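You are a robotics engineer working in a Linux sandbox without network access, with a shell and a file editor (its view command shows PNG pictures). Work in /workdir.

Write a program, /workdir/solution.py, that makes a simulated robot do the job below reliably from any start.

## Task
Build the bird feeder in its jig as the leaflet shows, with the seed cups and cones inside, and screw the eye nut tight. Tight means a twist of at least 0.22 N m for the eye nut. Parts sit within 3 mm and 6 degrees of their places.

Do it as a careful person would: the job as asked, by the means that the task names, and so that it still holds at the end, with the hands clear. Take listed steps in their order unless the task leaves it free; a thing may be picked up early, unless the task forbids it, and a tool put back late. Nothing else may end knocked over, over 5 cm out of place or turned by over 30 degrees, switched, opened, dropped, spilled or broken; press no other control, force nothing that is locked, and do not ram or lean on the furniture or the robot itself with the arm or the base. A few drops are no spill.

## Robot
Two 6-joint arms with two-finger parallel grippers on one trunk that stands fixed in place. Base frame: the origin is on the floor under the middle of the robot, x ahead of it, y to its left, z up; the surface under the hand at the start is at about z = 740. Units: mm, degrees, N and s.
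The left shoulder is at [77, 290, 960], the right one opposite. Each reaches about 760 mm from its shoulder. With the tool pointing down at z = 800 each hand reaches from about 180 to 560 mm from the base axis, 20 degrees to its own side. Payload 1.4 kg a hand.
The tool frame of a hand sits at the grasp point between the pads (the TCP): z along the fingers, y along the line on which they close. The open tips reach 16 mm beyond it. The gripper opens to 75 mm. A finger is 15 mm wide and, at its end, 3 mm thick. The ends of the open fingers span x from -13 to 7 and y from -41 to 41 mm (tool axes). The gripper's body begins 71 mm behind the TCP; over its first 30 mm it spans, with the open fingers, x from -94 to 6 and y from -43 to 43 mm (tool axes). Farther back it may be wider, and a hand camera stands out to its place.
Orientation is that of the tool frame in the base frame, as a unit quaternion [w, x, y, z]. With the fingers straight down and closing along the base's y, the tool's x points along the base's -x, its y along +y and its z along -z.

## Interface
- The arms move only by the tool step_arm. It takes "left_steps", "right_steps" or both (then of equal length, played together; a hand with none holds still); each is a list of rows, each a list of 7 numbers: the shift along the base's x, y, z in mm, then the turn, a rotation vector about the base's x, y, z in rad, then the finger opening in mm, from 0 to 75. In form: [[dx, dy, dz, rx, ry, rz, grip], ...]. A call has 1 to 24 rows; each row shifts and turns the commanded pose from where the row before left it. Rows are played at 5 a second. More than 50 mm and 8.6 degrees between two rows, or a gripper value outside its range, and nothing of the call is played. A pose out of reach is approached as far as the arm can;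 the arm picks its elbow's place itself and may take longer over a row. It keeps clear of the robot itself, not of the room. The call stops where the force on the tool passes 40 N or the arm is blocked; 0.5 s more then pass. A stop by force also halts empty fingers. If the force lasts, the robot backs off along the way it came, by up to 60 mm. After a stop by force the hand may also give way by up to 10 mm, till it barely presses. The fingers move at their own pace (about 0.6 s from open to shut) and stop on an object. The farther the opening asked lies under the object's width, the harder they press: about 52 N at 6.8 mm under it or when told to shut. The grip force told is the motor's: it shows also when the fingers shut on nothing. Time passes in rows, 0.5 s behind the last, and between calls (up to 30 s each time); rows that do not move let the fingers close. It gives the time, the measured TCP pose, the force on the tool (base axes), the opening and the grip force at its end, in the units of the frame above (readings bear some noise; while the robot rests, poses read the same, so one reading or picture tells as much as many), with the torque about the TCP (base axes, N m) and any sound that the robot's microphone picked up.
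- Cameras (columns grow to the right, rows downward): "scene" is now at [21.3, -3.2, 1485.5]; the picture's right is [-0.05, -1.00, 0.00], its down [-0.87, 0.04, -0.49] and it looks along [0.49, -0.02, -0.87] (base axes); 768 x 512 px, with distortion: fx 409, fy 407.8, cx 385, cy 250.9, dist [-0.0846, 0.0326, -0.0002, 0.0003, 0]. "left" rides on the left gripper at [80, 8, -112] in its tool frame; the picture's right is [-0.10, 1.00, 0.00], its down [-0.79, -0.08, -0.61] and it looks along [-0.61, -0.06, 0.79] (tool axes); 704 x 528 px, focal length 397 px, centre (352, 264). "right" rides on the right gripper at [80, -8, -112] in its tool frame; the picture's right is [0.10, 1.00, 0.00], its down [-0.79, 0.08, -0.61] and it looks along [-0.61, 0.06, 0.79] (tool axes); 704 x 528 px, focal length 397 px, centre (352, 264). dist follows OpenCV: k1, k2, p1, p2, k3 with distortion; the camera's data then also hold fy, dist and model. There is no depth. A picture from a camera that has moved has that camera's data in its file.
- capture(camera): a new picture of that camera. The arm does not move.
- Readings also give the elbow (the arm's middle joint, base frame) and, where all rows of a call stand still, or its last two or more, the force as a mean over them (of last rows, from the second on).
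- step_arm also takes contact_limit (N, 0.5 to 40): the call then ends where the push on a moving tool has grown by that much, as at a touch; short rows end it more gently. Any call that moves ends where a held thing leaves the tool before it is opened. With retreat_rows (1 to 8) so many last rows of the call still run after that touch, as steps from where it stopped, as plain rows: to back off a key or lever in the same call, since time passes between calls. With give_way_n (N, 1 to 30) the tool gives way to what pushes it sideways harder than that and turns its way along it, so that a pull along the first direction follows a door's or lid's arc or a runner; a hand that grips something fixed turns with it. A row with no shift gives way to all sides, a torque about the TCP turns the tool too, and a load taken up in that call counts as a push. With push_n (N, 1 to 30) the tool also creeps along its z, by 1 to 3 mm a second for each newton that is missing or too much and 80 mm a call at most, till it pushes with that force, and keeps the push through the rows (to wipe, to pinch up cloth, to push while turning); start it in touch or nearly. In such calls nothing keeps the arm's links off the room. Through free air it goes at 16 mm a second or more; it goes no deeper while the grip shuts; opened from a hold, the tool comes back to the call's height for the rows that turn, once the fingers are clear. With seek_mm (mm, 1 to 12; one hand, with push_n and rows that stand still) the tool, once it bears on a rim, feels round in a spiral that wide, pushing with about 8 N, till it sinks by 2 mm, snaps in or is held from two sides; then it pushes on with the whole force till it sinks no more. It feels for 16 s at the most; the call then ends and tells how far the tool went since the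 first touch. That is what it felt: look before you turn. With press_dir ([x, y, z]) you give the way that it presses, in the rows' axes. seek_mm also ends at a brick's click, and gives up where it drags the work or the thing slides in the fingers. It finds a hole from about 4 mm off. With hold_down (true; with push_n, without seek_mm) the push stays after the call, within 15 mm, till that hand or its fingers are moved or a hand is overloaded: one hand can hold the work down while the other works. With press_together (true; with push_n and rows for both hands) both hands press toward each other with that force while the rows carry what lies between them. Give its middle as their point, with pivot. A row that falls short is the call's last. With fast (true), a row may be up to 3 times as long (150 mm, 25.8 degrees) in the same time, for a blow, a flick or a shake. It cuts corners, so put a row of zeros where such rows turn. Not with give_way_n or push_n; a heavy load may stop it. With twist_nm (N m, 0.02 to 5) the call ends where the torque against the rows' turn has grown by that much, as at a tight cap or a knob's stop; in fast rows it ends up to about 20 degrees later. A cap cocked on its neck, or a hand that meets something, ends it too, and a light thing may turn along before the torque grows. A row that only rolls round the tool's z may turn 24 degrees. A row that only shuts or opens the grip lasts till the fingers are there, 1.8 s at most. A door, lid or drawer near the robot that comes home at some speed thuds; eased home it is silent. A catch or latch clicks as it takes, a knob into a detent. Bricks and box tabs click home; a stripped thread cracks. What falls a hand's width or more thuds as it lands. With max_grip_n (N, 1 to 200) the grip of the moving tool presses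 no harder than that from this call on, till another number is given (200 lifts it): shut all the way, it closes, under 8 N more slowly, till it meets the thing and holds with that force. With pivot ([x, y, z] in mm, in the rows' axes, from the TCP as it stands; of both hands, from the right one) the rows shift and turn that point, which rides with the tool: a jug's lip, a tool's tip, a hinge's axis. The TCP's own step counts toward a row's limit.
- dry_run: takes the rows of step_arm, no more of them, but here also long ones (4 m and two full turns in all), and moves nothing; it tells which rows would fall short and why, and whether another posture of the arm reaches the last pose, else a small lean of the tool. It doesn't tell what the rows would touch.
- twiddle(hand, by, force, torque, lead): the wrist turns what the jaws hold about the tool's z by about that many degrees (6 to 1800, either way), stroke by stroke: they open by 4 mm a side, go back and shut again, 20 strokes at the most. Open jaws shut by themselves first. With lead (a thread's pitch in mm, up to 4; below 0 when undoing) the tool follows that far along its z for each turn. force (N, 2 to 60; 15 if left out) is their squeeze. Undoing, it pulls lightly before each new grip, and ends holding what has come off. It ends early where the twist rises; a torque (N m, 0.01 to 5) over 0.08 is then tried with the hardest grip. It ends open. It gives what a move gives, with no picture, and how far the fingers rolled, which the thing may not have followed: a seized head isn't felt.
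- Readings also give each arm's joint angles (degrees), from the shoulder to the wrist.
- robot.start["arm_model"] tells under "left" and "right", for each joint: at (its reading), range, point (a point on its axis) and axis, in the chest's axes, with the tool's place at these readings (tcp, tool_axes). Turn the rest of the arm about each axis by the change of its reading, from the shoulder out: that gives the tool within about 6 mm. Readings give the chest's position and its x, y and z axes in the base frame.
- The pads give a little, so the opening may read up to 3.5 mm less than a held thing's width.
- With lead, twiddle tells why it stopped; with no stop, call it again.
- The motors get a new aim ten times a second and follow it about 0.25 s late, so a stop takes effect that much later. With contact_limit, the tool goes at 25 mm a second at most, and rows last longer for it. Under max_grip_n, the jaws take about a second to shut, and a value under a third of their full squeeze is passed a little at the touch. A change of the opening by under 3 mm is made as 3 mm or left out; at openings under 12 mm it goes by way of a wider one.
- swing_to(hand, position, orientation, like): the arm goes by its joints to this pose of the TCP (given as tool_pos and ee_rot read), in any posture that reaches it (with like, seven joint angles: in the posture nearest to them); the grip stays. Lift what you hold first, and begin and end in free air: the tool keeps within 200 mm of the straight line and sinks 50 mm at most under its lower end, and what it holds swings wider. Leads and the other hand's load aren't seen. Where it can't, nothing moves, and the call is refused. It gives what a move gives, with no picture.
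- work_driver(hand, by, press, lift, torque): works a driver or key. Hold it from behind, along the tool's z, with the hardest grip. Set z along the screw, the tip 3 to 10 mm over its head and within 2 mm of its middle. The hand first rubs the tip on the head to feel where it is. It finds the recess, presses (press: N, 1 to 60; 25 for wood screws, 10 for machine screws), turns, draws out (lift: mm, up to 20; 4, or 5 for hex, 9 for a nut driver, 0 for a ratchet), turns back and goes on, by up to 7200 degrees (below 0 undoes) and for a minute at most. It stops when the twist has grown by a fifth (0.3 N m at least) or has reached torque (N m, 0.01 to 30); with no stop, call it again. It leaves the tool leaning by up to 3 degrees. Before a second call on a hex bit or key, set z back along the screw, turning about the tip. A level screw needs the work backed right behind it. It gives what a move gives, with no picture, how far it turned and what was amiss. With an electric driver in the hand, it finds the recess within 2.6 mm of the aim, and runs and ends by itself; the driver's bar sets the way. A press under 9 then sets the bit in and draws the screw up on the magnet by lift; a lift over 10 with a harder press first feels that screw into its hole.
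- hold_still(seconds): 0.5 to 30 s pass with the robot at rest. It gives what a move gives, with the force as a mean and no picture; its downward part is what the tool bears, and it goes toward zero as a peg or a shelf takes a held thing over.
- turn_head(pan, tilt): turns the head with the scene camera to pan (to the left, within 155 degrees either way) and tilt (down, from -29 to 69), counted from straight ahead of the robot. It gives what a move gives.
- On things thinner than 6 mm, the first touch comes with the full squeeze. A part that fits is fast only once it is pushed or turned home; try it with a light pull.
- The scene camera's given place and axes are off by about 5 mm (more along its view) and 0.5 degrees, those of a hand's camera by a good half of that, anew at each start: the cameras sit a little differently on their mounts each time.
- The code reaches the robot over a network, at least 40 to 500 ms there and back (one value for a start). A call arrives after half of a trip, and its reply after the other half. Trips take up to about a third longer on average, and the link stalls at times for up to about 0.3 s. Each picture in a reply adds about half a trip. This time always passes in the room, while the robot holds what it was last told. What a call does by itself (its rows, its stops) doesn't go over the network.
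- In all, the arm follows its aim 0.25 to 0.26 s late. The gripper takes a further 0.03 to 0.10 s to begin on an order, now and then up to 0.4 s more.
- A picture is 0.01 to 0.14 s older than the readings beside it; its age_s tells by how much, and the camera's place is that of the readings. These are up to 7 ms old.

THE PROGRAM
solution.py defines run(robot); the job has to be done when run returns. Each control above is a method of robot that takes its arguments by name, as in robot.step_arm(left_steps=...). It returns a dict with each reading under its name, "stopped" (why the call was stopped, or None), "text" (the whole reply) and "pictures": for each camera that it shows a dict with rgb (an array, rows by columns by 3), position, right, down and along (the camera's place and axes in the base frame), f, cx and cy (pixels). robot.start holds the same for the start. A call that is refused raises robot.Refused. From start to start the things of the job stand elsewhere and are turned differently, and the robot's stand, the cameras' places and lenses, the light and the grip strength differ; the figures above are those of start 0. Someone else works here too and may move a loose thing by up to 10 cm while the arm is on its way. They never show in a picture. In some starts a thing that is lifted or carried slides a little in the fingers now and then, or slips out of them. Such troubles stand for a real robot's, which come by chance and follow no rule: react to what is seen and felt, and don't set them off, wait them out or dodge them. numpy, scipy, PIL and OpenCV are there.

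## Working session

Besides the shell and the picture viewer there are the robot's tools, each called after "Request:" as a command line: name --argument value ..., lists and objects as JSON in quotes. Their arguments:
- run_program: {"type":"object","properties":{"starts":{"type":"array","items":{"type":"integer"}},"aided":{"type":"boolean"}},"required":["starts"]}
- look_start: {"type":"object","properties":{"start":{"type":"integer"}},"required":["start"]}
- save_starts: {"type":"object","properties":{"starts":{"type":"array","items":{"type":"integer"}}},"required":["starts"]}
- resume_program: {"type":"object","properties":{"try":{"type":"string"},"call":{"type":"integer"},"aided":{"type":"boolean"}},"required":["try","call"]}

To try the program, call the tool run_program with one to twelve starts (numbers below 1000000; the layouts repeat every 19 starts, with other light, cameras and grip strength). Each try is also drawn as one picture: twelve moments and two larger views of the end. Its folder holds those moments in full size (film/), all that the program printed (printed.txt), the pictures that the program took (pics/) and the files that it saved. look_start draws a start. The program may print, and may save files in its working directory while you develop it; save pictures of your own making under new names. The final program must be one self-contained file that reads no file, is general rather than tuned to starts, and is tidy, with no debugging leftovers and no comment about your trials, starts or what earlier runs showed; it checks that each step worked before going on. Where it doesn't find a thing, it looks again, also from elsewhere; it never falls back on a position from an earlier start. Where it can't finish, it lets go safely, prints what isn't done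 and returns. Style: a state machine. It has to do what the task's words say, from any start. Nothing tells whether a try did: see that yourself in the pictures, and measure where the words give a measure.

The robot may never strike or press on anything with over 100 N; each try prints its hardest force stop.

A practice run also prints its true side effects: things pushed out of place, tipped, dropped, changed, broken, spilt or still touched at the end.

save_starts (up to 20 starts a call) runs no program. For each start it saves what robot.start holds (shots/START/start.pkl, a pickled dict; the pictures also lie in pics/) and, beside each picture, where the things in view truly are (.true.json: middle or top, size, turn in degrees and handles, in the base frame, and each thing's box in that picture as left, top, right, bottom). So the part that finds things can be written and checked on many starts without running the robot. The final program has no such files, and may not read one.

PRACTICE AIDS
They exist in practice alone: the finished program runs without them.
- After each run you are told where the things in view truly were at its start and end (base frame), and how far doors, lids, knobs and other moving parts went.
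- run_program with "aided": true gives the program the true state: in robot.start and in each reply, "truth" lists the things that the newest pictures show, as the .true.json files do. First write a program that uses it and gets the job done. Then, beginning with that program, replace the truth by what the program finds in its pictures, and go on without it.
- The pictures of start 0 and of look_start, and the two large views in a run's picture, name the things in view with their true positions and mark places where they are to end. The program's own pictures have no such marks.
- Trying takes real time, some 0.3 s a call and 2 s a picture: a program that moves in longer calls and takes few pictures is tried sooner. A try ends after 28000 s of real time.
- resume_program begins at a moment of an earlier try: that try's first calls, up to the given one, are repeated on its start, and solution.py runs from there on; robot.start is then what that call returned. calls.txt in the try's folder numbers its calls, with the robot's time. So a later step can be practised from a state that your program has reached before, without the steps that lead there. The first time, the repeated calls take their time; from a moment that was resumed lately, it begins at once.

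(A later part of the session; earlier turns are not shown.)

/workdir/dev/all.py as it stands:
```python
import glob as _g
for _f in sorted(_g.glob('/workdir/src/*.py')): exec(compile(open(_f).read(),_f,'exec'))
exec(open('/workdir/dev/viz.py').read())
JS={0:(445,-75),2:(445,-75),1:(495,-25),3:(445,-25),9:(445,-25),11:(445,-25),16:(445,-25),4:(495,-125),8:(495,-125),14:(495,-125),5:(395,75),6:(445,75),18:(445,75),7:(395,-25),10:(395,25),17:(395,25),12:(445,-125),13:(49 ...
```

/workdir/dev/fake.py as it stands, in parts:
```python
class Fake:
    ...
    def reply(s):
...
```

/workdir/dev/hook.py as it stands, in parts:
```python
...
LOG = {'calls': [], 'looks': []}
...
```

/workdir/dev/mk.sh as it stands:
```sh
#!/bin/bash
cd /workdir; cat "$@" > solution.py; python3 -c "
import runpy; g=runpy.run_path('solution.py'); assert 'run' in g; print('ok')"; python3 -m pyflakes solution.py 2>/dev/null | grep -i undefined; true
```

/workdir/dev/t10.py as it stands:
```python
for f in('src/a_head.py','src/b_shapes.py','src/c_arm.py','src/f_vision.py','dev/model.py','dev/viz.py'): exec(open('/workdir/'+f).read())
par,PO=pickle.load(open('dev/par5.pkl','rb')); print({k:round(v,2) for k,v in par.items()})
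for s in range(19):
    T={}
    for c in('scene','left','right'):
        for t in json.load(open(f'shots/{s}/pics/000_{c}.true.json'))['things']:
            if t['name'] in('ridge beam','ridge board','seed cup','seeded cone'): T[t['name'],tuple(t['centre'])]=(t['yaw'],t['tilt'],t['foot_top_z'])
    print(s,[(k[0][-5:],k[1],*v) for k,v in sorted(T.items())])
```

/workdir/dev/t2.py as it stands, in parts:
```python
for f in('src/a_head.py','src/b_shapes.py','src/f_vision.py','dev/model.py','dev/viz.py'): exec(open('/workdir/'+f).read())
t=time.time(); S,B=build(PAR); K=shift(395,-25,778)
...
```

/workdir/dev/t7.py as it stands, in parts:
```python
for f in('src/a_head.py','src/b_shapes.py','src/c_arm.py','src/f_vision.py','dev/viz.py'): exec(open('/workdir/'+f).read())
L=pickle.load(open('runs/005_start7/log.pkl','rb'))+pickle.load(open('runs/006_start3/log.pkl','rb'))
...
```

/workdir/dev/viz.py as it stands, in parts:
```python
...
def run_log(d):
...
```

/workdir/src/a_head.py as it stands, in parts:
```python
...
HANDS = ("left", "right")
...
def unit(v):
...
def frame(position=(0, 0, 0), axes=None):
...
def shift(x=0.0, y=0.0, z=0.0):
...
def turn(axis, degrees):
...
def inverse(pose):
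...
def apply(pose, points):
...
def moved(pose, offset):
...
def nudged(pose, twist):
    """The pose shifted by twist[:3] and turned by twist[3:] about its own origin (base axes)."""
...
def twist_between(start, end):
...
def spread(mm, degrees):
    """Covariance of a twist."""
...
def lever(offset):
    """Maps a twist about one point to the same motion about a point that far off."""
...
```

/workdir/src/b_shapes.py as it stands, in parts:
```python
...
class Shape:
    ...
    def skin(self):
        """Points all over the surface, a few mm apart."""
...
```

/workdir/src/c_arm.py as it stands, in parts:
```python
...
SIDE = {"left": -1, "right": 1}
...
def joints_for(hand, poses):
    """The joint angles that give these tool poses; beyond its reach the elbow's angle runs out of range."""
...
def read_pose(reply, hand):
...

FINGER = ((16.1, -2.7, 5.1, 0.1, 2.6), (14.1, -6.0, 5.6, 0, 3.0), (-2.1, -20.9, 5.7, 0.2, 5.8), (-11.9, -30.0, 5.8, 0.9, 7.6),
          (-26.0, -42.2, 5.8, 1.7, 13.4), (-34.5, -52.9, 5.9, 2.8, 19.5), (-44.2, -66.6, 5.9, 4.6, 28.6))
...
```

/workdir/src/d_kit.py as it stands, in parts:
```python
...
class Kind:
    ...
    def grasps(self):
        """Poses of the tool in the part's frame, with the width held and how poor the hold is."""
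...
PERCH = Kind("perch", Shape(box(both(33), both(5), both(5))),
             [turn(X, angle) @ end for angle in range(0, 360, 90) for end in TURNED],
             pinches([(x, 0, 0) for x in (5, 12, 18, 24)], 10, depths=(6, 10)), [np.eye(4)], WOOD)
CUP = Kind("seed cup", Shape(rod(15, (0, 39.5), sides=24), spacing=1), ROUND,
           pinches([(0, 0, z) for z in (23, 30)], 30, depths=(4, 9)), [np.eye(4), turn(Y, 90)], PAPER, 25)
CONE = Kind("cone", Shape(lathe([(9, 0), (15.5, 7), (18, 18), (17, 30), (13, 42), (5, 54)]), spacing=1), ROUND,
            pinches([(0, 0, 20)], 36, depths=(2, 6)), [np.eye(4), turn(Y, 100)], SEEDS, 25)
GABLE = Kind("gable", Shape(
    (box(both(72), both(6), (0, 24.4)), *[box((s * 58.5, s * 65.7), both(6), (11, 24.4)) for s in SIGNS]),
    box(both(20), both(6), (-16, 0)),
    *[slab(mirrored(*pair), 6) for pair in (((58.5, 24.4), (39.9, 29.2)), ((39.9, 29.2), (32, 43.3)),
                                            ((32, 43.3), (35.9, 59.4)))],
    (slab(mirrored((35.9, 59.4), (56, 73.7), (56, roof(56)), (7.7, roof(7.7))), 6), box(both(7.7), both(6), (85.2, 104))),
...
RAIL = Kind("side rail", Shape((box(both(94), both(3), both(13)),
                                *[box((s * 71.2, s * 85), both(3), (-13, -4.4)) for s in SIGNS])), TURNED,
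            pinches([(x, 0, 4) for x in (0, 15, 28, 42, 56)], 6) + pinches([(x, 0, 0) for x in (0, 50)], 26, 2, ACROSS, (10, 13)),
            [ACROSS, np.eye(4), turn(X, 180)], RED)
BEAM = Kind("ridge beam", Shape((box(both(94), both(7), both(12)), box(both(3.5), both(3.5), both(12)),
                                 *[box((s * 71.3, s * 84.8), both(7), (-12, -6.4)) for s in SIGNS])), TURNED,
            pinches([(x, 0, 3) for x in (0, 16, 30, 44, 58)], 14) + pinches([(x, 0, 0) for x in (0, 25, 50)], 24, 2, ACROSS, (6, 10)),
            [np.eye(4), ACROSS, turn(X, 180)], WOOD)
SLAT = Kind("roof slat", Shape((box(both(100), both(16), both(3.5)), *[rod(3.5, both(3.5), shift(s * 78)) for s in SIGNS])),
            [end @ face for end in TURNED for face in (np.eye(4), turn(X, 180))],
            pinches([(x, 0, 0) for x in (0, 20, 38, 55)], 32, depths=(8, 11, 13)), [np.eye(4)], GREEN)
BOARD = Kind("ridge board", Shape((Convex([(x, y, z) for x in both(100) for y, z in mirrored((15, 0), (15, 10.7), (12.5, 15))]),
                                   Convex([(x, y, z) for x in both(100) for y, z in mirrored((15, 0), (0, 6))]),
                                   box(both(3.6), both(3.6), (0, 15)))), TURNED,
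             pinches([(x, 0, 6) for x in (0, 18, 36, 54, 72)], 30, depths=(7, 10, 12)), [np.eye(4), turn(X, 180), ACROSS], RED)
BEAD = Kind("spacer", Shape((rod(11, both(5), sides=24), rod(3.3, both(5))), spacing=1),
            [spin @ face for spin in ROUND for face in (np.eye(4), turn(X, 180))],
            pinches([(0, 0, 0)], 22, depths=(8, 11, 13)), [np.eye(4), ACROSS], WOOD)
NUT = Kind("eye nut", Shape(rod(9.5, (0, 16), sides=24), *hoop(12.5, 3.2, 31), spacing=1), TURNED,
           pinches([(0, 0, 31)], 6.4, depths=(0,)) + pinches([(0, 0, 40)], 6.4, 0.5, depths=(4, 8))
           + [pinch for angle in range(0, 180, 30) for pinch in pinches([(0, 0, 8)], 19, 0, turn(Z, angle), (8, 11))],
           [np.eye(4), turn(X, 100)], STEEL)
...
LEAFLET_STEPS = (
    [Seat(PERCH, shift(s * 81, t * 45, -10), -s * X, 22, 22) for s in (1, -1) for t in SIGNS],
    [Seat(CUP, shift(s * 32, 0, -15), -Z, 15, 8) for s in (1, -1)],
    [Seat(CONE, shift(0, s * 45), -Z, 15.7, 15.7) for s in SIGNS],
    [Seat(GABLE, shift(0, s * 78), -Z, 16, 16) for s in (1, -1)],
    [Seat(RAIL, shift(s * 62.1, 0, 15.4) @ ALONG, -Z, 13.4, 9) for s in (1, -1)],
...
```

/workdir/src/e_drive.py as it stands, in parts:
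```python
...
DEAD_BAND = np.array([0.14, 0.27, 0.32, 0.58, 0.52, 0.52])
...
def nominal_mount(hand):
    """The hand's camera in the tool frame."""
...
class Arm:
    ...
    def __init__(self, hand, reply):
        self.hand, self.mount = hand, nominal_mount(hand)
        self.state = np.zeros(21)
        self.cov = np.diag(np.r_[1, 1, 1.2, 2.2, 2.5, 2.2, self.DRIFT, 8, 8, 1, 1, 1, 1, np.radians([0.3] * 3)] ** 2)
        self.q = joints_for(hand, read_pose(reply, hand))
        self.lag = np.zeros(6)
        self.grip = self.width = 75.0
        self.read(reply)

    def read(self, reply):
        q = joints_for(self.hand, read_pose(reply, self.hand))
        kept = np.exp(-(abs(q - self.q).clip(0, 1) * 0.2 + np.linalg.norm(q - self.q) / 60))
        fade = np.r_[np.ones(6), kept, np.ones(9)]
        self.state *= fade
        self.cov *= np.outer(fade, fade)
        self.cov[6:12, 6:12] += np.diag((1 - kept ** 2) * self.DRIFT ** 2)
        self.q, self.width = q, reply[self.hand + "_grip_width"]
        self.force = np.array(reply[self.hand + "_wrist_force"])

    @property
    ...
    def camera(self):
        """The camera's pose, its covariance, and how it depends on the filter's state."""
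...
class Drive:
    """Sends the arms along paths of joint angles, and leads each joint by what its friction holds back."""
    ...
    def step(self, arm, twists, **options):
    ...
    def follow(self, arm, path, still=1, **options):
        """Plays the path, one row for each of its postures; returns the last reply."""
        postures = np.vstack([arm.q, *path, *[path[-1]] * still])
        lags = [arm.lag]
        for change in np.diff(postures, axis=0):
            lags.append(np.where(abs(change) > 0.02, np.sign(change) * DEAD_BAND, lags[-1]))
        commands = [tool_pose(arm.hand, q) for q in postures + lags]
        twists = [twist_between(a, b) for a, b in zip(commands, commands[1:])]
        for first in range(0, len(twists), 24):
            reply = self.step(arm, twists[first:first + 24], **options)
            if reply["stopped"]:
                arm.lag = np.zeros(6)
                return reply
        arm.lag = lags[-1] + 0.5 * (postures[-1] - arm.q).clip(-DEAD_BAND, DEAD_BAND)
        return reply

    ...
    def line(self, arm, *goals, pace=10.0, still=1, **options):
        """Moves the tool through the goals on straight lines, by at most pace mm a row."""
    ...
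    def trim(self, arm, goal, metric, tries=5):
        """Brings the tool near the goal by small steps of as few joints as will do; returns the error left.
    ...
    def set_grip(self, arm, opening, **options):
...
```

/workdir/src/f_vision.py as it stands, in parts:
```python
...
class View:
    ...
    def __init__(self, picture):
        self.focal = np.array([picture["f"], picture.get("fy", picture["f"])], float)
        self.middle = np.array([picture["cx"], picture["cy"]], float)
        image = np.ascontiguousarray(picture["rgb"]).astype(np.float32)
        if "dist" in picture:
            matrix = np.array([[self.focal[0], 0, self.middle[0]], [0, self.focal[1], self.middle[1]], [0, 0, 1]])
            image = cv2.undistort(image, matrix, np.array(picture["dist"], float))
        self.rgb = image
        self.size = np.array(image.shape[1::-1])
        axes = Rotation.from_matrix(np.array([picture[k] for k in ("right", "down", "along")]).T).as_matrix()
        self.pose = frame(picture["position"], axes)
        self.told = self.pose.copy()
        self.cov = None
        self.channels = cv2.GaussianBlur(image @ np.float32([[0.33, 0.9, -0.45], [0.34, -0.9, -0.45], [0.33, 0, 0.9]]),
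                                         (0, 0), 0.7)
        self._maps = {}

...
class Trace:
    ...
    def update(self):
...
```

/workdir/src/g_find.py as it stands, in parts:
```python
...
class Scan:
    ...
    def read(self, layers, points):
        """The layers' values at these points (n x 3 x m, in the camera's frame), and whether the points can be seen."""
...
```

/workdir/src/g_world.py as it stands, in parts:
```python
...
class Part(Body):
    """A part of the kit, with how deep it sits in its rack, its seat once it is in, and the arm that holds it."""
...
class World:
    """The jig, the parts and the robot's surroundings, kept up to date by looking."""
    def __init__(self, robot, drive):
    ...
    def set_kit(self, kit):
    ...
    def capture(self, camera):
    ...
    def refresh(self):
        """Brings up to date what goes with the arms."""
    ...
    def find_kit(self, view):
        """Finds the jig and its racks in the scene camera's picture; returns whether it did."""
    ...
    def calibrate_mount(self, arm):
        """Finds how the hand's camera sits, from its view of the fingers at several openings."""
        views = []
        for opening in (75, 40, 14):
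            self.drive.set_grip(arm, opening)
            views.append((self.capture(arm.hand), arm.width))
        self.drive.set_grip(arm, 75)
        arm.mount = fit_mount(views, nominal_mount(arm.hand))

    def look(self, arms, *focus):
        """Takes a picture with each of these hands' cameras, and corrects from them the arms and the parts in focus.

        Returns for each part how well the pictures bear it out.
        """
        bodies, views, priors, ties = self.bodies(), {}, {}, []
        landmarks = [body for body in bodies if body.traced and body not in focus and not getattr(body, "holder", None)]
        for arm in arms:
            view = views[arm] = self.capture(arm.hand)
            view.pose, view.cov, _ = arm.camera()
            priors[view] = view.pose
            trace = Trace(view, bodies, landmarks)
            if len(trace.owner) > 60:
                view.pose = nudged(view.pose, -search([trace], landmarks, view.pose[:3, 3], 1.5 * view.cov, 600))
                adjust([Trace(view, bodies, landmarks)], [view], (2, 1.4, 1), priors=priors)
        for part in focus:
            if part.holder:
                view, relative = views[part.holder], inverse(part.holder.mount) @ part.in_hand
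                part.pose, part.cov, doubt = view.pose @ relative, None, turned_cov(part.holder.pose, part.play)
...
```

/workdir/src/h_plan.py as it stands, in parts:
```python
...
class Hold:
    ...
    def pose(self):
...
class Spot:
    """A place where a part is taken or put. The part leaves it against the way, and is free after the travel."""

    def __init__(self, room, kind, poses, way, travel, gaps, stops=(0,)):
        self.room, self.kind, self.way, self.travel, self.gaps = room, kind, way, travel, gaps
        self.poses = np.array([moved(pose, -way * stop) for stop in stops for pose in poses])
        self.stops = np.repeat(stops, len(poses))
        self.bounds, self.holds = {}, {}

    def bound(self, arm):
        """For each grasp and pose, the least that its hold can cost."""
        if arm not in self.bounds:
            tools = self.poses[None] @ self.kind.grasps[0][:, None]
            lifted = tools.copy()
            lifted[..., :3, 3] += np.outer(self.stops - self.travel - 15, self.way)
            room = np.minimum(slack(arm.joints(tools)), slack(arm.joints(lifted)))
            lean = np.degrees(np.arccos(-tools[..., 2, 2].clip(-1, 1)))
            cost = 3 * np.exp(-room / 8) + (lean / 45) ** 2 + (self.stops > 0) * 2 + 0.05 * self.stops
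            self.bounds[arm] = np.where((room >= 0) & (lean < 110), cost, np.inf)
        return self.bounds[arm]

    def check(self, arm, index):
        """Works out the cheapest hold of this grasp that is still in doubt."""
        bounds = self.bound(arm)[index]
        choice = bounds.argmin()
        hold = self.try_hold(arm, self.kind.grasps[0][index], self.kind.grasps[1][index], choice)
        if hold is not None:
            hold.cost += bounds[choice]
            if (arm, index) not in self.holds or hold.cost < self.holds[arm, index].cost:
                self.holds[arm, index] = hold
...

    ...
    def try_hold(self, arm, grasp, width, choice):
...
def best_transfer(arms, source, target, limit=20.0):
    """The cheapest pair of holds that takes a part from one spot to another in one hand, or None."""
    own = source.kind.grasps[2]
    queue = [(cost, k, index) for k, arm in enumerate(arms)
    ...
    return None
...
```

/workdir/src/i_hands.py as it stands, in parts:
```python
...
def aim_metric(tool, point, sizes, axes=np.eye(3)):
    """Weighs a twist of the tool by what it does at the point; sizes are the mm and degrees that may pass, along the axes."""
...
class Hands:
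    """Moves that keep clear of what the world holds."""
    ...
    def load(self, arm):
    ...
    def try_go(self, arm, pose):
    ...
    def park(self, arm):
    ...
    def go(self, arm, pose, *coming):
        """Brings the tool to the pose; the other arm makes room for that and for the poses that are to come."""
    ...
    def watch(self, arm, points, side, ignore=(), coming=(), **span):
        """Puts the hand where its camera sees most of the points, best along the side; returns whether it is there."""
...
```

View /workdir/pics/z.png

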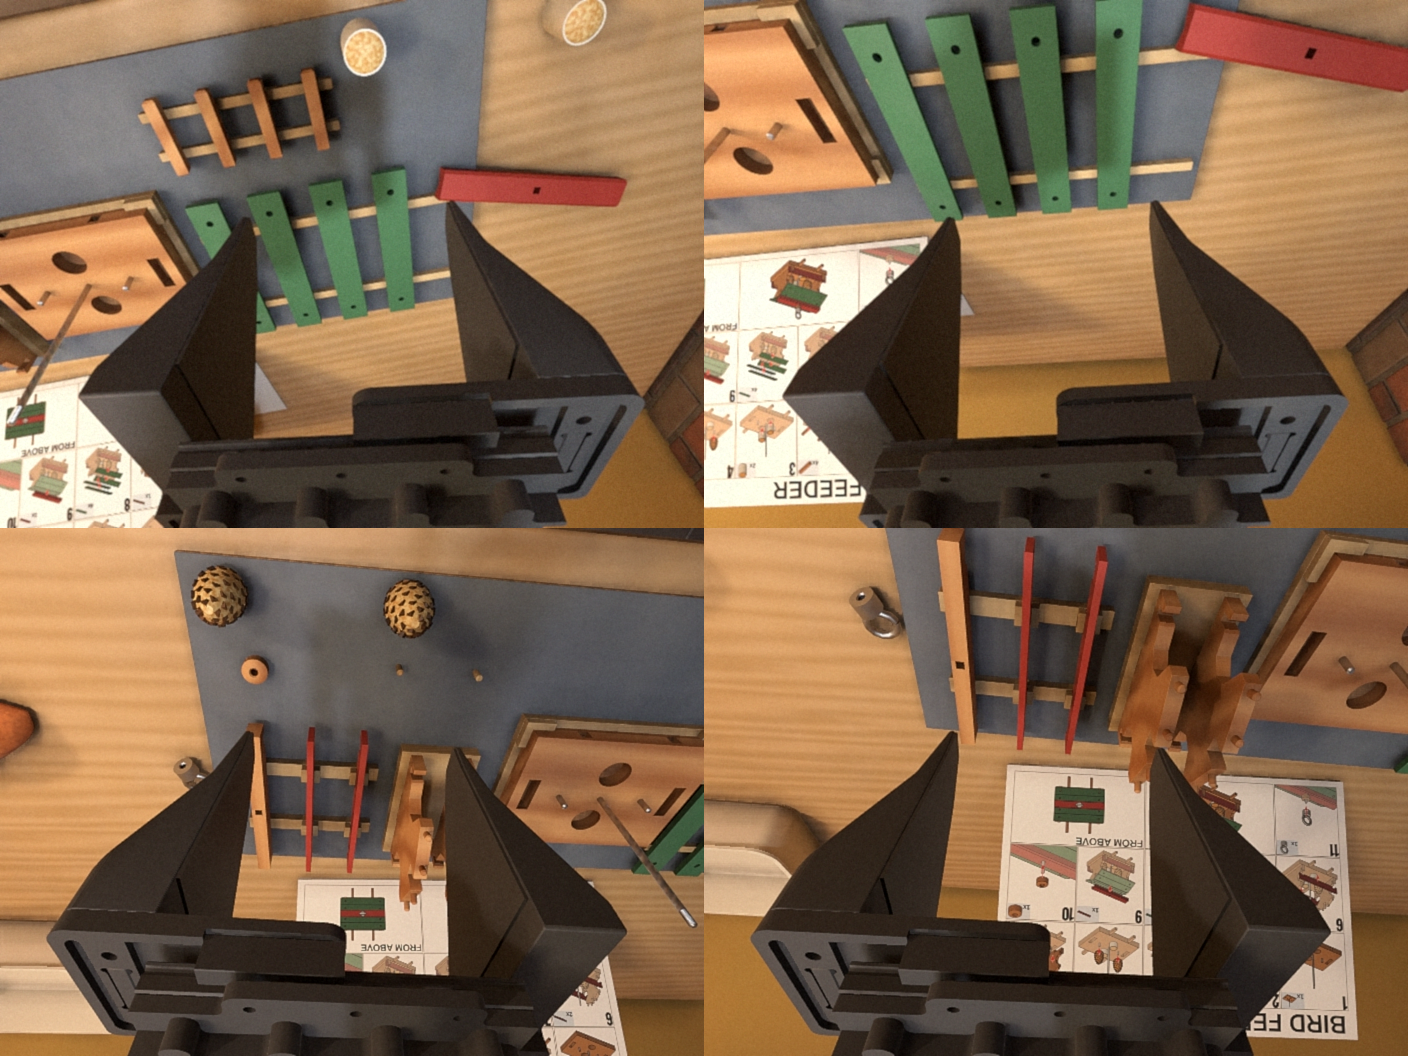

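```bash
cd /workdir && python3 - <<'E'
import re
p='src/h_plan.py'; s=open(p).read()
s=s.replace('''    def __init__(self, room, kind, poses, way, travel, gaps, stops=(0,)):
        self.room, self.kind, self.way, self.travel, self.gaps = room, kind, way, travel, gaps
''','''    def __init__(self, room, kind, poses, way, travel, gaps, stops=(0,), grasps=None):
        self.room, self.kind, self.way, self.travel, self.gaps = room, kind, way, travel, gaps
        self.grasps = grasps or kind.grasps
''')
s=s.replace("self.poses[None] @ self.kind.grasps[0][:, None]","self.poses[None] @ self.grasps[0][:, None]")
s=s.replace("self.try_hold(arm, self.kind.grasps[0][index], self.kind.grasps[1][index], choice)","self.try_hold(arm, self.grasps[0][index], self.grasps[1][index], choice)")
s=s.replace("own = source.kind.grasps[2]","own = source.grasps[2]")
open(p,'w').write(s)
p='src/g_world.py'; s=open(p).read()
s=s.replace('''            views.append((self.capture(arm.hand), arm.width))
        self.drive.set_grip(arm, 75)
''','''            views.append((self.capture(arm.hand), arm.width))
''')
open(p,'w').write(s)
E
cat > dev/x4.py <<'E'
def axes_along(way):
    first = unit(np.cross(Y, way))
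    return np.array([first, np.cross(way, first), way]).T
def show(tag, arm, goal):
    print('   %s err' % tag, twist_between(goal, arm.pose) * [1,1,1,57.3,57.3,57.3], 'F', arm.force, 'w', arm.width)
def take(h, part, hold):
    d, w, arm = h.drive, h.world, hold.arm
    grasp, back = inverse(part.pose) @ hold.pose, hold.empty_out[:3, 3] - hold.pose[:3, 3]
    h.go(arm, hold.empty_out, hold.pose)
    d.set_grip(arm, hold.opening)
    part.cov = part.cov + spread(1, 0.5)
    print('  support', w.look([arm], part))
    goal = part.pose @ grasp
    r = d.line(arm, moved(goal, back), moved(goal, unit(back) * 4), pace=5, contact_limit=12); show('near', arm, goal)
    w.look([arm], part); goal = part.pose @ grasp
    r = d.line(arm, goal, pace=2, contact_limit=10); show('at', arm, goal)
    print('   trim', d.trim(arm, goal, aim_metric(goal, goal[:3, 3], (1.2, 0.8, 1.0, 1.2, 2, 1.2), goal[:3, :3]))); show('trimmed', arm, goal)
    before = inverse(arm.pose) @ part.pose
    d.set_grip(arm, 0, max_grip_n=part.kind.squeeze); show('closed', arm, goal)
    tw = twist_between(inverse(grasp), inverse(arm.pose) @ part.pose)
    pivot = lever(-inverse(grasp)[:3, 3]) @ tw * (1, 0, 1, 0, 1, 0)
    part.holder, part.in_hand = arm, nudged(np.eye(4), pivot) @ inverse(grasp)
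    part.play = lever(part.in_hand[:3, 3]) @ np.diag(np.r_[2, .5, 2, np.radians([1, 3, 1])] ** 2) @ lever(part.in_hand[:3, 3]).T
    up = moved(arm.pose, Z * (part.travel + 4))
    r = d.line(arm, up, moved(arm.pose, hold.loaded_out[:3, 3] - hold.pose[:3, 3]), pace=5); show('lifted', arm, goal)
    w.look([arm], part)
def fit(h, part, seat, hold):
    d, w, arm = h.drive, h.world, hold.arm
    other = d.other(arm); way = w.kit[:3, :3] @ seat.way
    target = moved(hold.part, way * ((w.kit @ seat.pose)[:3, 3] - hold.part[:3, 3]) @ way * 1) if False else moved(hold.part, way * (((w.kit @ seat.pose)[:3, 3] - hold.part[:3, 3]) @ way))
    stop = np.linalg.norm(target[:3, 3] - hold.part[:3, 3])
    tool = lambda short: moved(target, -way * short) @ inverse(part.in_hand)
    out = moved(tool(stop), hold.loaded_out[:3, 3] - hold.pose[:3, 3])
    h.go(arm, out, hold.pose)
    corners = apply(target, part.shape.corners)
    nose = target[:3, 3] + way * ((corners - target[:3, 3]) @ way).max()
    pts = apply(moved(target, -way * (seat.travel + 3)), part.shape.skin[::5])
    print('  watch', h.watch(other, pts, unit(np.cross(way, (arm.pose @ arm.mount)[:3, 3] - nose)), [part], (tool(stop), tool(seat.travel + 3))))
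    w.look([arm, other], part)
    d.line(arm, tool(seat.travel + 4), pace=5, contact_limit=12)
    reach = {'perch': 8, 'gable': 20}.get(part.kind.name, 78 if part.shape.radius > 50 else 3)
    for k in range(3):
        w.look([arm, other], part)
        goal = tool(seat.travel + 2.5); metric = aim_metric(goal, nose - way * (seat.travel + 2.5), (.5, .5, 1.5, 1, 1, np.degrees(.5 / reach)), axes_along(way))
        e = metric @ twist_between(arm.pose, goal); print('   hover', e)
        if np.linalg.norm(e) < 1.2: break
        print('   trim', d.trim(arm, goal, metric))
    def where(tag, r):
        w.refresh(); e = lever(nose - target[:3, 3]) @ twist_between(target, part.pose)
        print('   %s' % tag, np.r_[axes_along(way).T @ e[:3], axes_along(way).T @ e[3:] * 57.3], 'F', arm.force, r['time_s'], '|', r['text'][:r['text'].find('time_s')][-400:].replace('\n', ' '))
        return -e[:3] @ way
    r = d.line(arm, tool(stop - 1), pace=2, contact_limit=8); short = where('down', r)
    if short > stop + 1.5:
        r = d.step(arm, np.zeros((4, 6)), push_n=12, seek_mm=3, press_dir=[*map(float, way)]); arm.lag *= 0; short = where('seek', r)
    w.look([arm, other], part); where('seen', r)
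    if stop == 0:
        r = d.step(arm, np.zeros((8, 6)), push_n=18, press_dir=[*map(float, way)]); arm.lag *= 0; short = where('push', r)
        w.look([arm, other], part); where('seen', r)
    w.refresh(); part.holder = None; at = arm.pose
    d.set_grip(arm, hold.opening); show('opened', arm, at)
    d.line(arm, moved(at, hold.empty_out[:3, 3] - hold.pose[:3, 3]), pace=5)
    part.cov = spread(1.5, 1.5); w.look([arm, other], part); where('END', r)
    part.seat = seat; d.set_grip(arm, 14)
def do(h, seat):
    d, w = h.drive, h.world; t = time.process_time()
    for part in w.parts:
        if part.kind is seat.kind and not part.seat:
            room = w.room(None, [part]); k = part.kind
            src = Spot(room, k, [part.pose @ s for s in k.twins], -Z, part.travel, (9, 6, 4))
            tgt = Spot(room, k, [w.kit @ seat.pose @ s for s in k.twins], w.kit[:3, :3] @ seat.way, seat.travel, (4, 2), sorted({0, seat.travel - seat.led}))
            plan = best_transfer(d.arms, src, tgt)
            if plan: break
    else: print('NO PLAN', seat.kind.name); return
    c, a, b = plan
    print('== %s %s call %d cost %.1f %s grasp %s z %s -> %s (%.1fs)' % (k.name, seat.pose[:3, 3], w.robot.n, c, a.arm.hand, a.grasp[:3, 3], a.pose[:3, 2], b.pose[:3, 2], time.process_time() - t))
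    take(h, part, a); fit(h, part, seat, b)
def begin(robot):
    d=Drive(robot); w=World(robot,d); h=Hands(d,w)
    for a in d.arms: h.park(a)
    v=w.capture('scene'); print(w.find_kit(v),w.kit[:3,3])
    for a in d.arms: w.calibrate_mount(a)
    for a in d.arms:
        for x in (-110,100):
            if h.try_go(a,survey_pose(apply(w.kit,np.array([x,-SIDE[a.hand]*280,0])))): w.look([a])
    return h
def survey_pose(target):
    x = 0.5 * target[0] + 110
    tilt = np.degrees(np.arctan2(target[0] - x + 95, 380)) - 20
    return shift(x, target[1], 980) @ turn(Y, 180 - tilt)
def main(robot):
    h = begin(robot)
    for seat in LEAFLET_STEPS[0][::3] + LEAFLET_STEPS[3][:1]: do(h, seat)
E
dev/mk.sh src/*.py dev/hook.py dev/x4.py; python3 dev/t10.py | sed -n '5p;8p;13p'
```

```text
ok
3 [(' beam', (465.0, -425.0, 760.0), 162.0, 0, [748.0, 772.0]), ('board', (518.0, 428.0, 753.0), 89.0, 3, [740.0, 766.0]), ('d cup', (444.0, 458.0, 760.0), 61.0, 0, [740.0, 779.0]), (' cone', (354.0, -159.0, 775.0), 61.0, 0, [748.0, 802.0])]
6 [(' beam', (485.0, -283.0, 770.0), 0.0, 0, [758.0, 782.0]), ('board', (455.0, 530.0, 756.0), 62.0, 14, [740.0, 772.0]), ('d cup', (589.0, 531.0, 760.0), 165.0, 0, [740.0, 779.0]), (' cone', (339.0, -115.0, 775.0), -117.0, 0, [748.0, 802.0])]
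11 [(' beam', (485.0, -383.0, 770.0), 0.0, 0, [758.0, 782.0]), ('board', (339.0, 420.0, 751.0), 22.0, 15, [740.0, 763.0]), ('d cup', (491.0, 455.0, 760.0), 120.0, 0, [740.0, 779.0]), (' cone', (374.0, -239.0, 775.0), 58.0, 0, [748.0, 802.0])]
```

Request:
run_program --starts '[41]'

```text
start 41: the program ran to its end; ended at 72 s after 38 calls; force stops 0; side effects: bf perch0 is still touched; picture: runs/014_start41/film.png
truly, at the start (base frame, mm): feeder gable middle [485.0, -175.0, 811.0], turned 0.0 degrees; feeder gable middle [485.0, -225.0, 811.0], turned 0.0 degrees; side rail middle [485.0, -280.0, 771.0], turned 0.0 degrees; side rail middle [485.0, -330.0, 771.0], turned 0.0 degrees; ridge beam middle [465.0, -425.0, 760.0], turned 162.0 degrees; roof slat middle [485.0, 117.0, 759.0], turned 0.0 degrees; roof slat middle [485.0, 177.0, 759.0], turned 0.0 degrees; roof slat middle [485.0, 237.0, 759.0], turned 0.0 degrees; roof slat middle [485.0, 297.0, 759.0], turned 0.0 degrees; ridge board middle [518.0, 428.0, 753.0], turned 89.0 degrees; perch middle [317.0, 117.0, 761.0], turned -90.0 degrees; perch middle [317.0, 159.0, 761.0], turned -90.0 degrees; perch middle [317.0, 201.0, 761.0], turned -90.0 degrees; perch middle [317.0, 243.0, 761.0], turned -90.0 degrees; seed cup middle [444.0, 458.0, 760.0], turned 61.0 degrees; seeded cone middle [354.0, -159.0, 775.0], turned 61.0 degrees
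truly, at the end (base frame, mm): feeder gable middle [485.0, -175.0, 811.0], turned 0.0 degrees; feeder gable middle [485.0, -225.0, 811.0], turned 0.0 degrees; side rail middle [485.0, -280.0, 771.0], turned 0.0 degrees; side rail middle [485.0, -330.0, 771.0], turned 0.0 degrees; ridge beam middle [465.0, -425.0, 760.0], turned 161.0 degrees; roof slat middle [485.0, 117.0, 759.0], turned 0.0 degrees; roof slat middle [485.0, 177.0, 759.0], turned 0.0 degrees; roof slat middle [485.0, 237.0, 759.0], turned 0.0 degrees; roof slat middle [485.0, 297.0, 759.0], turned 0.0 degrees; ridge board middle [518.0, 428.0, 753.0], turned 89.0 degrees; perch middle [317.0, 114.0, 803.0], turned -90.0 degrees; perch middle [318.0, 159.0, 761.0], turned -90.0 degrees; perch middle [318.0, 201.0, 761.0], turned -90.0 degrees; perch middle [318.0, 243.0, 761.0], turned -90.0 degrees; seed cup middle [444.0, 458.0, 760.0], turned 61.0 degrees; seed cup middle [300.0, 25.0, 768.0], turned -12.0 degrees
True [457.85 -21.86 778.  ]
   look l#17 d14.5/3.50 s0.78(1223) 0.2s
   look l#19 d1.9/0.39 s0.86(1117) 0.1s
   look r#21 d14.0/1.93 s0.79(947) 0.2s
   look r#23 d0.6/0.56 s0.77(1355) 0.1s
== perch [ 81. -45. -10.] call 23 cost 4.0 right grasp [ 1.11  0.   -9.23] z [ 0.34  0.   -0.94] -> [ 0.34  0.   -0.94] (0.6s)
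   look r#27 d10.1/1.76 s0.78(1505) | perch [ 0.04 -0.07  1.76  0.32  0.36  0.07] s0.86 0.2s
  support [np.float64(0.8566919164842366)]
   near err [-1.48  1.18  5.72  0.77  0.48 -0.12] F [ 0.5 -1.1  0.7] w 28.0
   look r#29 d1.1/0.44 s0.79(1071) | perch [-0.16 -0.03 -0.85  0.31  1.4   0.14] s0.81 0.1s
   at err [-0.08 -2.45  0.76 -0.31  0.25 -0.08] F [-1.6 -2.2  0.1] w 28.0
   trim 1.7622093575608002
   trimmed err [-0.25 -1.33 -0.5  -0.27  0.17 -0.24] F [ 0.  -0.3  1.7] w 27.8
   closed err [ 1.16  0.78  0.41  0.14 -0.07 -0.54] F [-1.3 -3.4  0.5] w 9.0
   lifted err [ 0.17 -1.25 42.92 -0.14  0.26 -0.38] F [-0.5  0.1 -1.3] w 9.0
   look r#38 d3.2/0.51 s0.81(1380) | perch [ 0.51 -2.31 -1.42  0.19  0.68  0.09] s0.78 0.2s
Traceback (most recent call last):
  File "solution.py", line 1585, in run
    try: main(Rec(robot))
         ~~~~^^^^^^^^^^^^
  File "solution.py", line 1679, in main
    for seat in LEAFLET_STEPS[0][::3] + LEAFLET_STEPS[3][:1]: do(h, seat)
                                                              ~~^^^^^^^^^
  File "solution.py", line 1663, in do
    take(h, part, a); fit(h, part, seat, b)
                      ~~~^^^^^^^^^^^^^^^^^^
  File "solution.py", line 1621, in fit
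    h.go(arm, out, hold.pose)
    ~~~~^^^^^^^^^^^^^^^^^^^^^
  File "solution.py", line 1521, in go
    raise Trouble("no way was found for the arm")
<run_path>.Trouble: no way was found for the arm
```

```bash
cd /workdir && cat >> dev/hook.py <<'E'
KINDS = {k.name: k for k in (PERCH, CUP, CONE, GABLE, RAIL, BEAM, SLAT, BOARD, BEAD, NUT)}
SEATS = [s for step in LEAFLET_STEPS for s in step]
def snapshot(w):
    return pickle.dumps(dict(n=w.robot.n, kit=w.kit, arms=[dict(a.__dict__) for a in w.drive.arms], extra=getattr(w, 'tints', None),
        parts=[dict(p.__dict__, shape=None, kind=p.kind.name, seat=p.seat and SEATS.index(p.seat), holder=p.holder and p.holder.hand) if not p.seat else
               dict(p.__dict__, shape=None, kind=p.kind.name, seat=SEATS.index(p.seat) + 1, holder=p.holder and p.holder.hand) for p in w.parts]))
def restore(w, blob):
    S = pickle.loads(blob); w.set_kit(S['kit']); w.robot.n = S['n']; w.tints = S['extra']
    for a, d in zip(w.drive.arms, S['arms']): a.__dict__.update(d)
    w.parts = []
    for d in S['parts']:
        k = KINDS[d['kind']]; p = Part(k.shape, d['pose']); p.__dict__.update(d, shape=k.shape, kind=k, seat=d['seat'] and SEATS[d['seat'] - 1], holder=d['holder'] and w.drive.arms[HANDS.index(d['holder'])]); w.parts.append(p)
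LOG['snaps'] = {}
_go = Hands.go
def go(self, *a, **k):
    LOG['snaps'][self.world.robot.n] = snapshot(self.world); return _go(self, *a, **k)
Hands.go = go
E
cat > dev/jl.py <<'E'
# joint-level log: python3 dev/jl.py run first last
exec(open('/workdir/dev/all.py').read())
L=run_log(sys.argv[1]); a,b=int(sys.argv[2]),int(sys.argv[3]); prev=None; cmd={}
for n,name,k,r in L['calls']:
    if name!='step_arm': continue
    for h in HANDS:
        if h+'_steps' in k and prev and a<=n<=b:
            p0=read_pose(prev,h); c=p0
            for row in k[h+'_steps']: c=nudged(c,np.array(row[:6]))
            q0=joints_for(h,p0); print(n,h[0],len(k[h+'_steps']),'cmd',joints_for(h,c)-q0,'got',joints_for(h,read_pose(r,h))-q0,np.array(r[h+'_wrist_force']),{x:y for x,y in k.items() if 'steps' not in x},r['time_s'])
    prev=r
E
python3 dev/jl.py runs/014_start41 24 38
```

```text
24 l 11 cmd [-39.28  -2.14  -4.09  21.69  -3.14 -39.05] got [-39.14  -2.02  -3.95  20.72  -2.62 -38.81] [-0.4  0.1 -0.9] {} 41.8
25 r 17 cmd [ 64.04  39.15 -30.23  -3.06  18.48  62.47] got [ 63.84  38.79 -29.82  -3.36  17.94  62.25] [-0.2 -2.3 -0.3] {} 46.2
26 r 1 cmd [0. 0. 0. 0. 0. 0.] got [ 0.16  0.17 -0.31  0.07  0.48  0.11] [-0.5 -1.5  0.6] {} 47.7
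28 r 24 cmd [ -3.5    8.96   3.28 -14.21  -3.62  -4.5 ] got [ -3.52   8.56   3.83 -14.54  -3.19  -3.51] [ 0.5 -1.1  0.7] {'contact_limit': 12} 54.8
30 r 5 cmd [-0.51  1.09 -0.74  1.28 -1.15 -0.3 ] got [-0.61  1.07 -0.72  0.69 -0.9  -0.4 ] [-1.6 -2.2  0.1] {'contact_limit': 10} 57.8
31 r 3 cmd [-0.    0.03  0.   -1.54 -0.38  0.  ] got [-0.03  0.27 -0.44 -0.65 -0.63  0.05] [ 0.3 -0.3  0.9] {} 59.4
32 r 3 cmd [-0.    0.01 -0.    1.72  1.12  0.01] got [ 0.02  0.06  0.02  1.01  0.36 -0.25] [-1.3 -2.6  0.7] {} 61.0
33 r 3 cmd [-0.    0.01 -0.   -1.46 -1.08  0.  ] got [ 0.13 -0.01 -0.06 -0.7  -0.03  0.05] [-0.4  0.2  0.6] {} 62.7
34 r 3 cmd [-0.    0.02 -0.02  1.41  1.38  1.12] got [0.03 0.03 0.19 0.54 0.6  0.29] [-1.  -2.4  0.3] {} 64.2
35 r 3 cmd [-0.    0.01  0.   -1.52 -1.08  0.  ] got [-0.04 -0.04  0.1  -0.25 -0.12  0.07] [ 0.  -0.3  1.7] {} 65.9
36 r 1 cmd [0. 0. 0. 0. 0. 0.] got [-0.02  0.08 -0.33 -0.13  0.04  0.28] [-1.3 -3.4  0.5] {'max_grip_n': 200} 67.3
37 r 11 cmd [ 0.   -4.13 -3.52  8.55 -0.    0.  ] got [-0.08 -3.69 -3.15  7.28 -0.15 -0.25] [-0.5  0.1 -1.3] {} 70.5
```

```bash
cd /workdir && python3 - <<'E'
p='src/e_drive.py'; s=open(p).read()
s=s.replace('''        self.grip = self.width = 75.0
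        self.read(reply)

    def read(self, reply):
        q = joints_for(self.hand, read_pose(reply, self.hand))
''','''        self.told_mount = inverse(read_pose(reply, hand)) @ picture_pose(reply["pictures"][hand])
        self.grip = 75.0
        self.read(reply)

    def read(self, reply):
        self.width, self.force = reply[self.hand + "_grip_width"], np.array(reply[self.hand + "_wrist_force"])
        self.stands_at(read_pose(reply, self.hand))

    def stands_at(self, reading):
        q = joints_for(self.hand, reading)
''')
s=s.replace('''        self.q, self.width = q, reply[self.hand + "_grip_width"]
        self.force = np.array(reply[self.hand + "_wrist_force"])
''','''        self.q, self.lag = q, (self.lag + self.q - q).clip(-DEAD_BAND, DEAD_BAND)
''')
s=s.replace("        arm.lag = lags[-1] + 0.5 * (postures[-1] - arm.q).clip(-DEAD_BAND, DEAD_BAND)\n","        arm.lag = (lags[-1] + postures[-1] - arm.q).clip(-1.4 * DEAD_BAND, 1.4 * DEAD_BAND)\n")
s=s.replace("(self.lag + self.q - q).clip(-DEAD_BAND, DEAD_BAND)","(self.lag + self.q - q).clip(-1.4 * DEAD_BAND, 1.4 * DEAD_BAND)")
open(p,'w').write(s)
p='src/c_arm.py'; s=open(p).read()
s=s.replace('''FINGER = (''','''def picture_pose(picture):
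    axes = Rotation.from_matrix(np.array([picture[k] for k in ("right", "down", "along")]).T).as_matrix()
    return frame(picture["position"], axes)


FINGER = (''')
open(p,'w').write(s)
p='src/f_vision.py'; s=open(p).read()
s=s.replace('''        axes = Rotation.from_matrix(np.array([picture[k] for k in ("right", "down", "along")]).T).as_matrix()
        self.pose = frame(picture["position"], axes)
        self.told = self.pose.copy()
''','''        self.pose = self.told = picture_pose(picture)
''')
open(p,'w').write(s)
p='src/g_world.py'; s=open(p).read()
s=s.replace('''        bodies, views, priors, ties = self.bodies(), {}, {}, []
        landmarks = [body for body in bodies if body.traced and body not in focus and not getattr(body, "holder", None)]
        for arm in arms:
            view = views[arm] = self.capture(arm.hand)
            view.pose, view.cov, _ = arm.camera()
''','''        views = {arm: self.capture(arm.hand) for arm in arms}
        for arm, view in views.items():
            arm.stands_at(view.told @ inverse(arm.told_mount))
        bodies, priors, ties = self.bodies(), {}, []
        landmarks = [body for body in bodies if body.traced and body not in focus and not getattr(body, "holder", None)]
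        for arm, view in views.items():
            view.pose, view.cov, _ = arm.camera()
''')
open(p,'w').write(s)
p='dev/x4.py'; s=open(p).read()
s=s.replace('''    other = d.other(arm); way = w.kit[:3, :3] @ seat.way
''','''    other = d.other(arm); way = w.kit[:3, :3] @ seat.way
    tgt = Spot(w.room(), part.kind, [w.kit @ seat.pose @ s for s in part.kind.twins], way, seat.travel, (4, 2), sorted({0, seat.travel - seat.led}), [inverse(part.in_hand)[None], [hold.width], np.zeros(1)])
    hold = best_transfer([arm], tgt, tgt)[2]
''')
open(p,'w').write(s)
E
python3 - <<'E'
exec(open('/workdir/dev/all.py').read())
L=run_log('/workdir/runs/014_start41'); prev=None
s=load('/workdir/runs/014_start41/pics/000_right.png'); print({k:v for k,v in s.items() if k!='rgb'})
for n,name,k,r in L['calls']:
    if name=='capture' and k['camera']!='scene':
        h=k['camera']; p=picture_pose(load(L['pic'][n])); m=inverse(read_pose(prev,h))@p
        print(n,h,twist_between(nominal_mount(h),m)*[1,1,1,57,57,57], list(r.keys()))
    elif name=='step_arm': prev=r
E
```

```text
{'position': [212.6, -169.7, 1091.3], 'right': [-0.1061, 0.9943, 0.0094], 'down': [0.7843, 0.0779, 0.6155], 'along': [0.6113, 0.0726, -0.7881], 'f': 396.8, 'cx': 352.0, 'cy': 264.0, 'age_s': 0.016}
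5 left [ 0.6   0.1   0.49 -0.01  0.28 -0.1 ] ['stopped', 'text', 'taken']
7 left [ 0.63  0.08  0.63 -0.07  0.23 -0.07] ['stopped', 'text', 'taken']
9 left [ 0.25  0.18  0.79 -0.03  0.21 -0.06] ['stopped', 'text', 'taken']
11 right [0.85 0.05 0.11 0.04 0.21 0.14] ['stopped', 'text', 'taken']
13 right [ 0.69 -0.19  0.07  0.06  0.2   0.12] ['stopped', 'text', 'taken']
15 right [ 0.98 -0.12  0.31  0.03  0.21  0.17] ['stopped', 'text', 'taken']
17 left [ 0.24 -0.6   1.09 -0.03  0.17 -0.27] ['stopped', 'text', 'taken']
19 left [ 0.59 -0.41  0.58 -0.04  0.22 -0.19] ['stopped', 'text', 'taken']
21 right [0.38 0.39 0.05 0.04 0.18 0.2 ] ['stopped', 'text', 'taken']
23 right [ 0.61 -0.25  0.07  0.    0.16  0.06] ['stopped', 'text', 'taken']
27 right [ 0.46  0.   -0.33  0.01  0.21  0.22] ['stopped', 'text', 'taken']
29 right [ 0.68 -0.14  0.07  0.05  0.14  0.15] ['stopped', 'text', 'taken']
38 right [ 0.65 -0.51  0.03 -0.02  0.25  0.11] ['stopped', 'text', 'taken']
```

```bash
cd /workdir && sed -i 's/(1.2, 0.8, 1.0, 1.2, 2, 1.2)/(2, 1.3, 1.5, 2, 3, 2)/; s/(.5, .5, 1.5, 1, 1, np.degrees(.5 \/ reach))/(.9, .9, 2, 1.5, 1.5, min(np.degrees(.6 \/ reach), 3))/' dev/x4.py && dev/mk.sh src/*.py dev/hook.py dev/x4.py
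```

```text
ok
```

Request:
run_program --starts '[41]'

```text
start 41: the program ran to its end; ended at 183 s after 87 calls; force stops 0; side effects: bf perch1 is still touched; picture: runs/015_start41/film.png
truly, at the start (base frame, mm): feeder gable middle [485.0, -175.0, 811.0], turned 0.0 degrees; feeder gable middle [485.0, -225.0, 811.0], turned 0.0 degrees; side rail middle [485.0, -280.0, 771.0], turned 0.0 degrees; side rail middle [485.0, -330.0, 771.0], turned 0.0 degrees; ridge beam middle [465.0, -425.0, 760.0], turned 162.0 degrees; roof slat middle [485.0, 117.0, 759.0], turned 0.0 degrees; roof slat middle [485.0, 177.0, 759.0], turned 0.0 degrees; roof slat middle [485.0, 237.0, 759.0], turned 0.0 degrees; roof slat middle [485.0, 297.0, 759.0], turned 0.0 degrees; ridge board middle [518.0, 428.0, 753.0], turned 89.0 degrees; perch middle [317.0, 117.0, 761.0], turned -90.0 degrees; perch middle [317.0, 159.0, 761.0], turned -90.0 degrees; perch middle [317.0, 201.0, 761.0], turned -90.0 degrees; perch middle [317.0, 243.0, 761.0], turned -90.0 degrees; seed cup middle [444.0, 458.0, 760.0], turned 61.0 degrees; seeded cone middle [354.0, -159.0, 775.0], turned 61.0 degrees
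truly, at the end (base frame, mm): feeder gable middle [485.0, -175.0, 811.0], turned 0.0 degrees; feeder gable middle [485.0, -225.0, 811.0], turned 0.0 degrees; side rail middle [485.0, -280.0, 771.0], turned 0.0 degrees; side rail middle [485.0, -330.0, 771.0], turned 0.0 degrees; ridge beam middle [465.0, -425.0, 760.0], turned 161.0 degrees; roof slat middle [485.0, 117.0, 759.0], turned 0.0 degrees; roof slat middle [485.0, 177.0, 759.0], turned 0.0 degrees; roof slat middle [485.0, 237.0, 759.0], turned 0.0 degrees; roof slat middle [485.0, 297.0, 759.0], turned 0.0 degrees; ridge board middle [518.0, 428.0, 753.0], turned 89.0 degrees; perch middle [528.0, -70.0, 767.0], turned -91.0 degrees; perch middle [329.0, 13.0, 788.0], turned -90.0 degrees; perch middle [317.0, 201.0, 761.0], turned -90.0 degrees; perch middle [317.0, 243.0, 761.0], turned -90.0 degrees; seeded cone middle [354.0, -159.0, 775.0], turned 61.0 degrees; seed cup middle [300.0, 25.0, 768.0], turned -12.0 degrees
 w 28.0
   trim 1.5029224829364884
   trimmed err [-2.43  0.77  0.51  0.33  1.34 -0.09] F [-3.4  0.8 21.9] w 28.0
   closed err [ 0.35  1.37 -0.65  0.65  0.77  0.04] F [-1.6  0.6 15.8] w 9.0
   lifted err [16.73 -7.41 22.67 -1.2  -2.69  0.05] F [ 1.2 -0.6 -1.7] w 9.0
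   look l#77 d0.7/0.22 s0.79(1212) | perch [ 1.82  0.53 -1.54 -0.67 -0.11 -0.21] s0.86 0.2s
  watch True
   look l#82 d1.1/0.33 s0.81(794) r#83 d5.7/0.68 s0.69(868) | perch [ 1.89  0.66 -0.73 -0.04  5.28  0.03] s0.63 0.3s
   [84] stopped: stopped in row 4 (left hand): the force on the tool changed by as much as was asked; the commanded pose now lies on the row's line, as far along as the tool got
   look l#85 d1.4/0.38 s0.81(810) r#86 d0.8/0.10 s0.68(911) | perch [-1.72  0.92 -1.15  0.95  6.77 -0.23] s0.67 0.3s
   hover [15.35  7.94  4.71 -0.31 -6.82  0.41]
Traceback (most recent call last):
  File "solution.py", line 1594, in run
    try: main(Rec(robot))
         ~~~~^^^^^^^^^^^^
  File "solution.py", line 1707, in main
    for seat in LEAFLET_STEPS[0][::3] + LEAFLET_STEPS[3][:1]: do(h, seat)
                                                              ~~^^^^^^^^^
  File "solution.py", line 1691, in do
    take(h, part, a); fit(h, part, seat, b)
                      ~~~^^^^^^^^^^^^^^^^^^
  File "solution.py", line 1662, in fit
    print('   trim', d.trim(arm, goal, metric))
                     ~~~~~~^^^^^^^^^^^^^^^^^^^
  File "solution.py", line 665, in trim
    self.follow(arm, [arm.q + min(options, key=lambda option: option[0])[1]], still=2)
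    ~~~~~~~~~~~^^^^^^^^^^^^^^^^^^^^^^^^^^^^^^^^^^^^^^^^^^^^^^^^^^^^^^^^^^^^^^^^^^^^^^^
  File "solution.py", line 622, in follow
    reply = self.step(arm, twists[first:first + 24], **options)
  File "solution.py", line 610, in step
    return self.call("step_arm", **{arm.hand + "_steps": [[*map(float, twist), float(arm.grip)] for twist in twists]},
           ~~~~~~~~~^^^^^^^^^^^^^^^^^^^^^^^^^^^^^^^^^^^^^^^^^^^^^^^^^^^^^^^^^^^^^^^^^^^^^^^^^^^^^^^^^^^^^^^^^^^^^^^^^^
  File "solution.py", line 604, in call
    reply = getattr(self.robot, control)(**arguments)
  File "solution.py", line 1565, in f
    r = getattr(s._r, name)(**k); s.n += 1
Refused: row 1 steps farther than a row can; nothing moved
```

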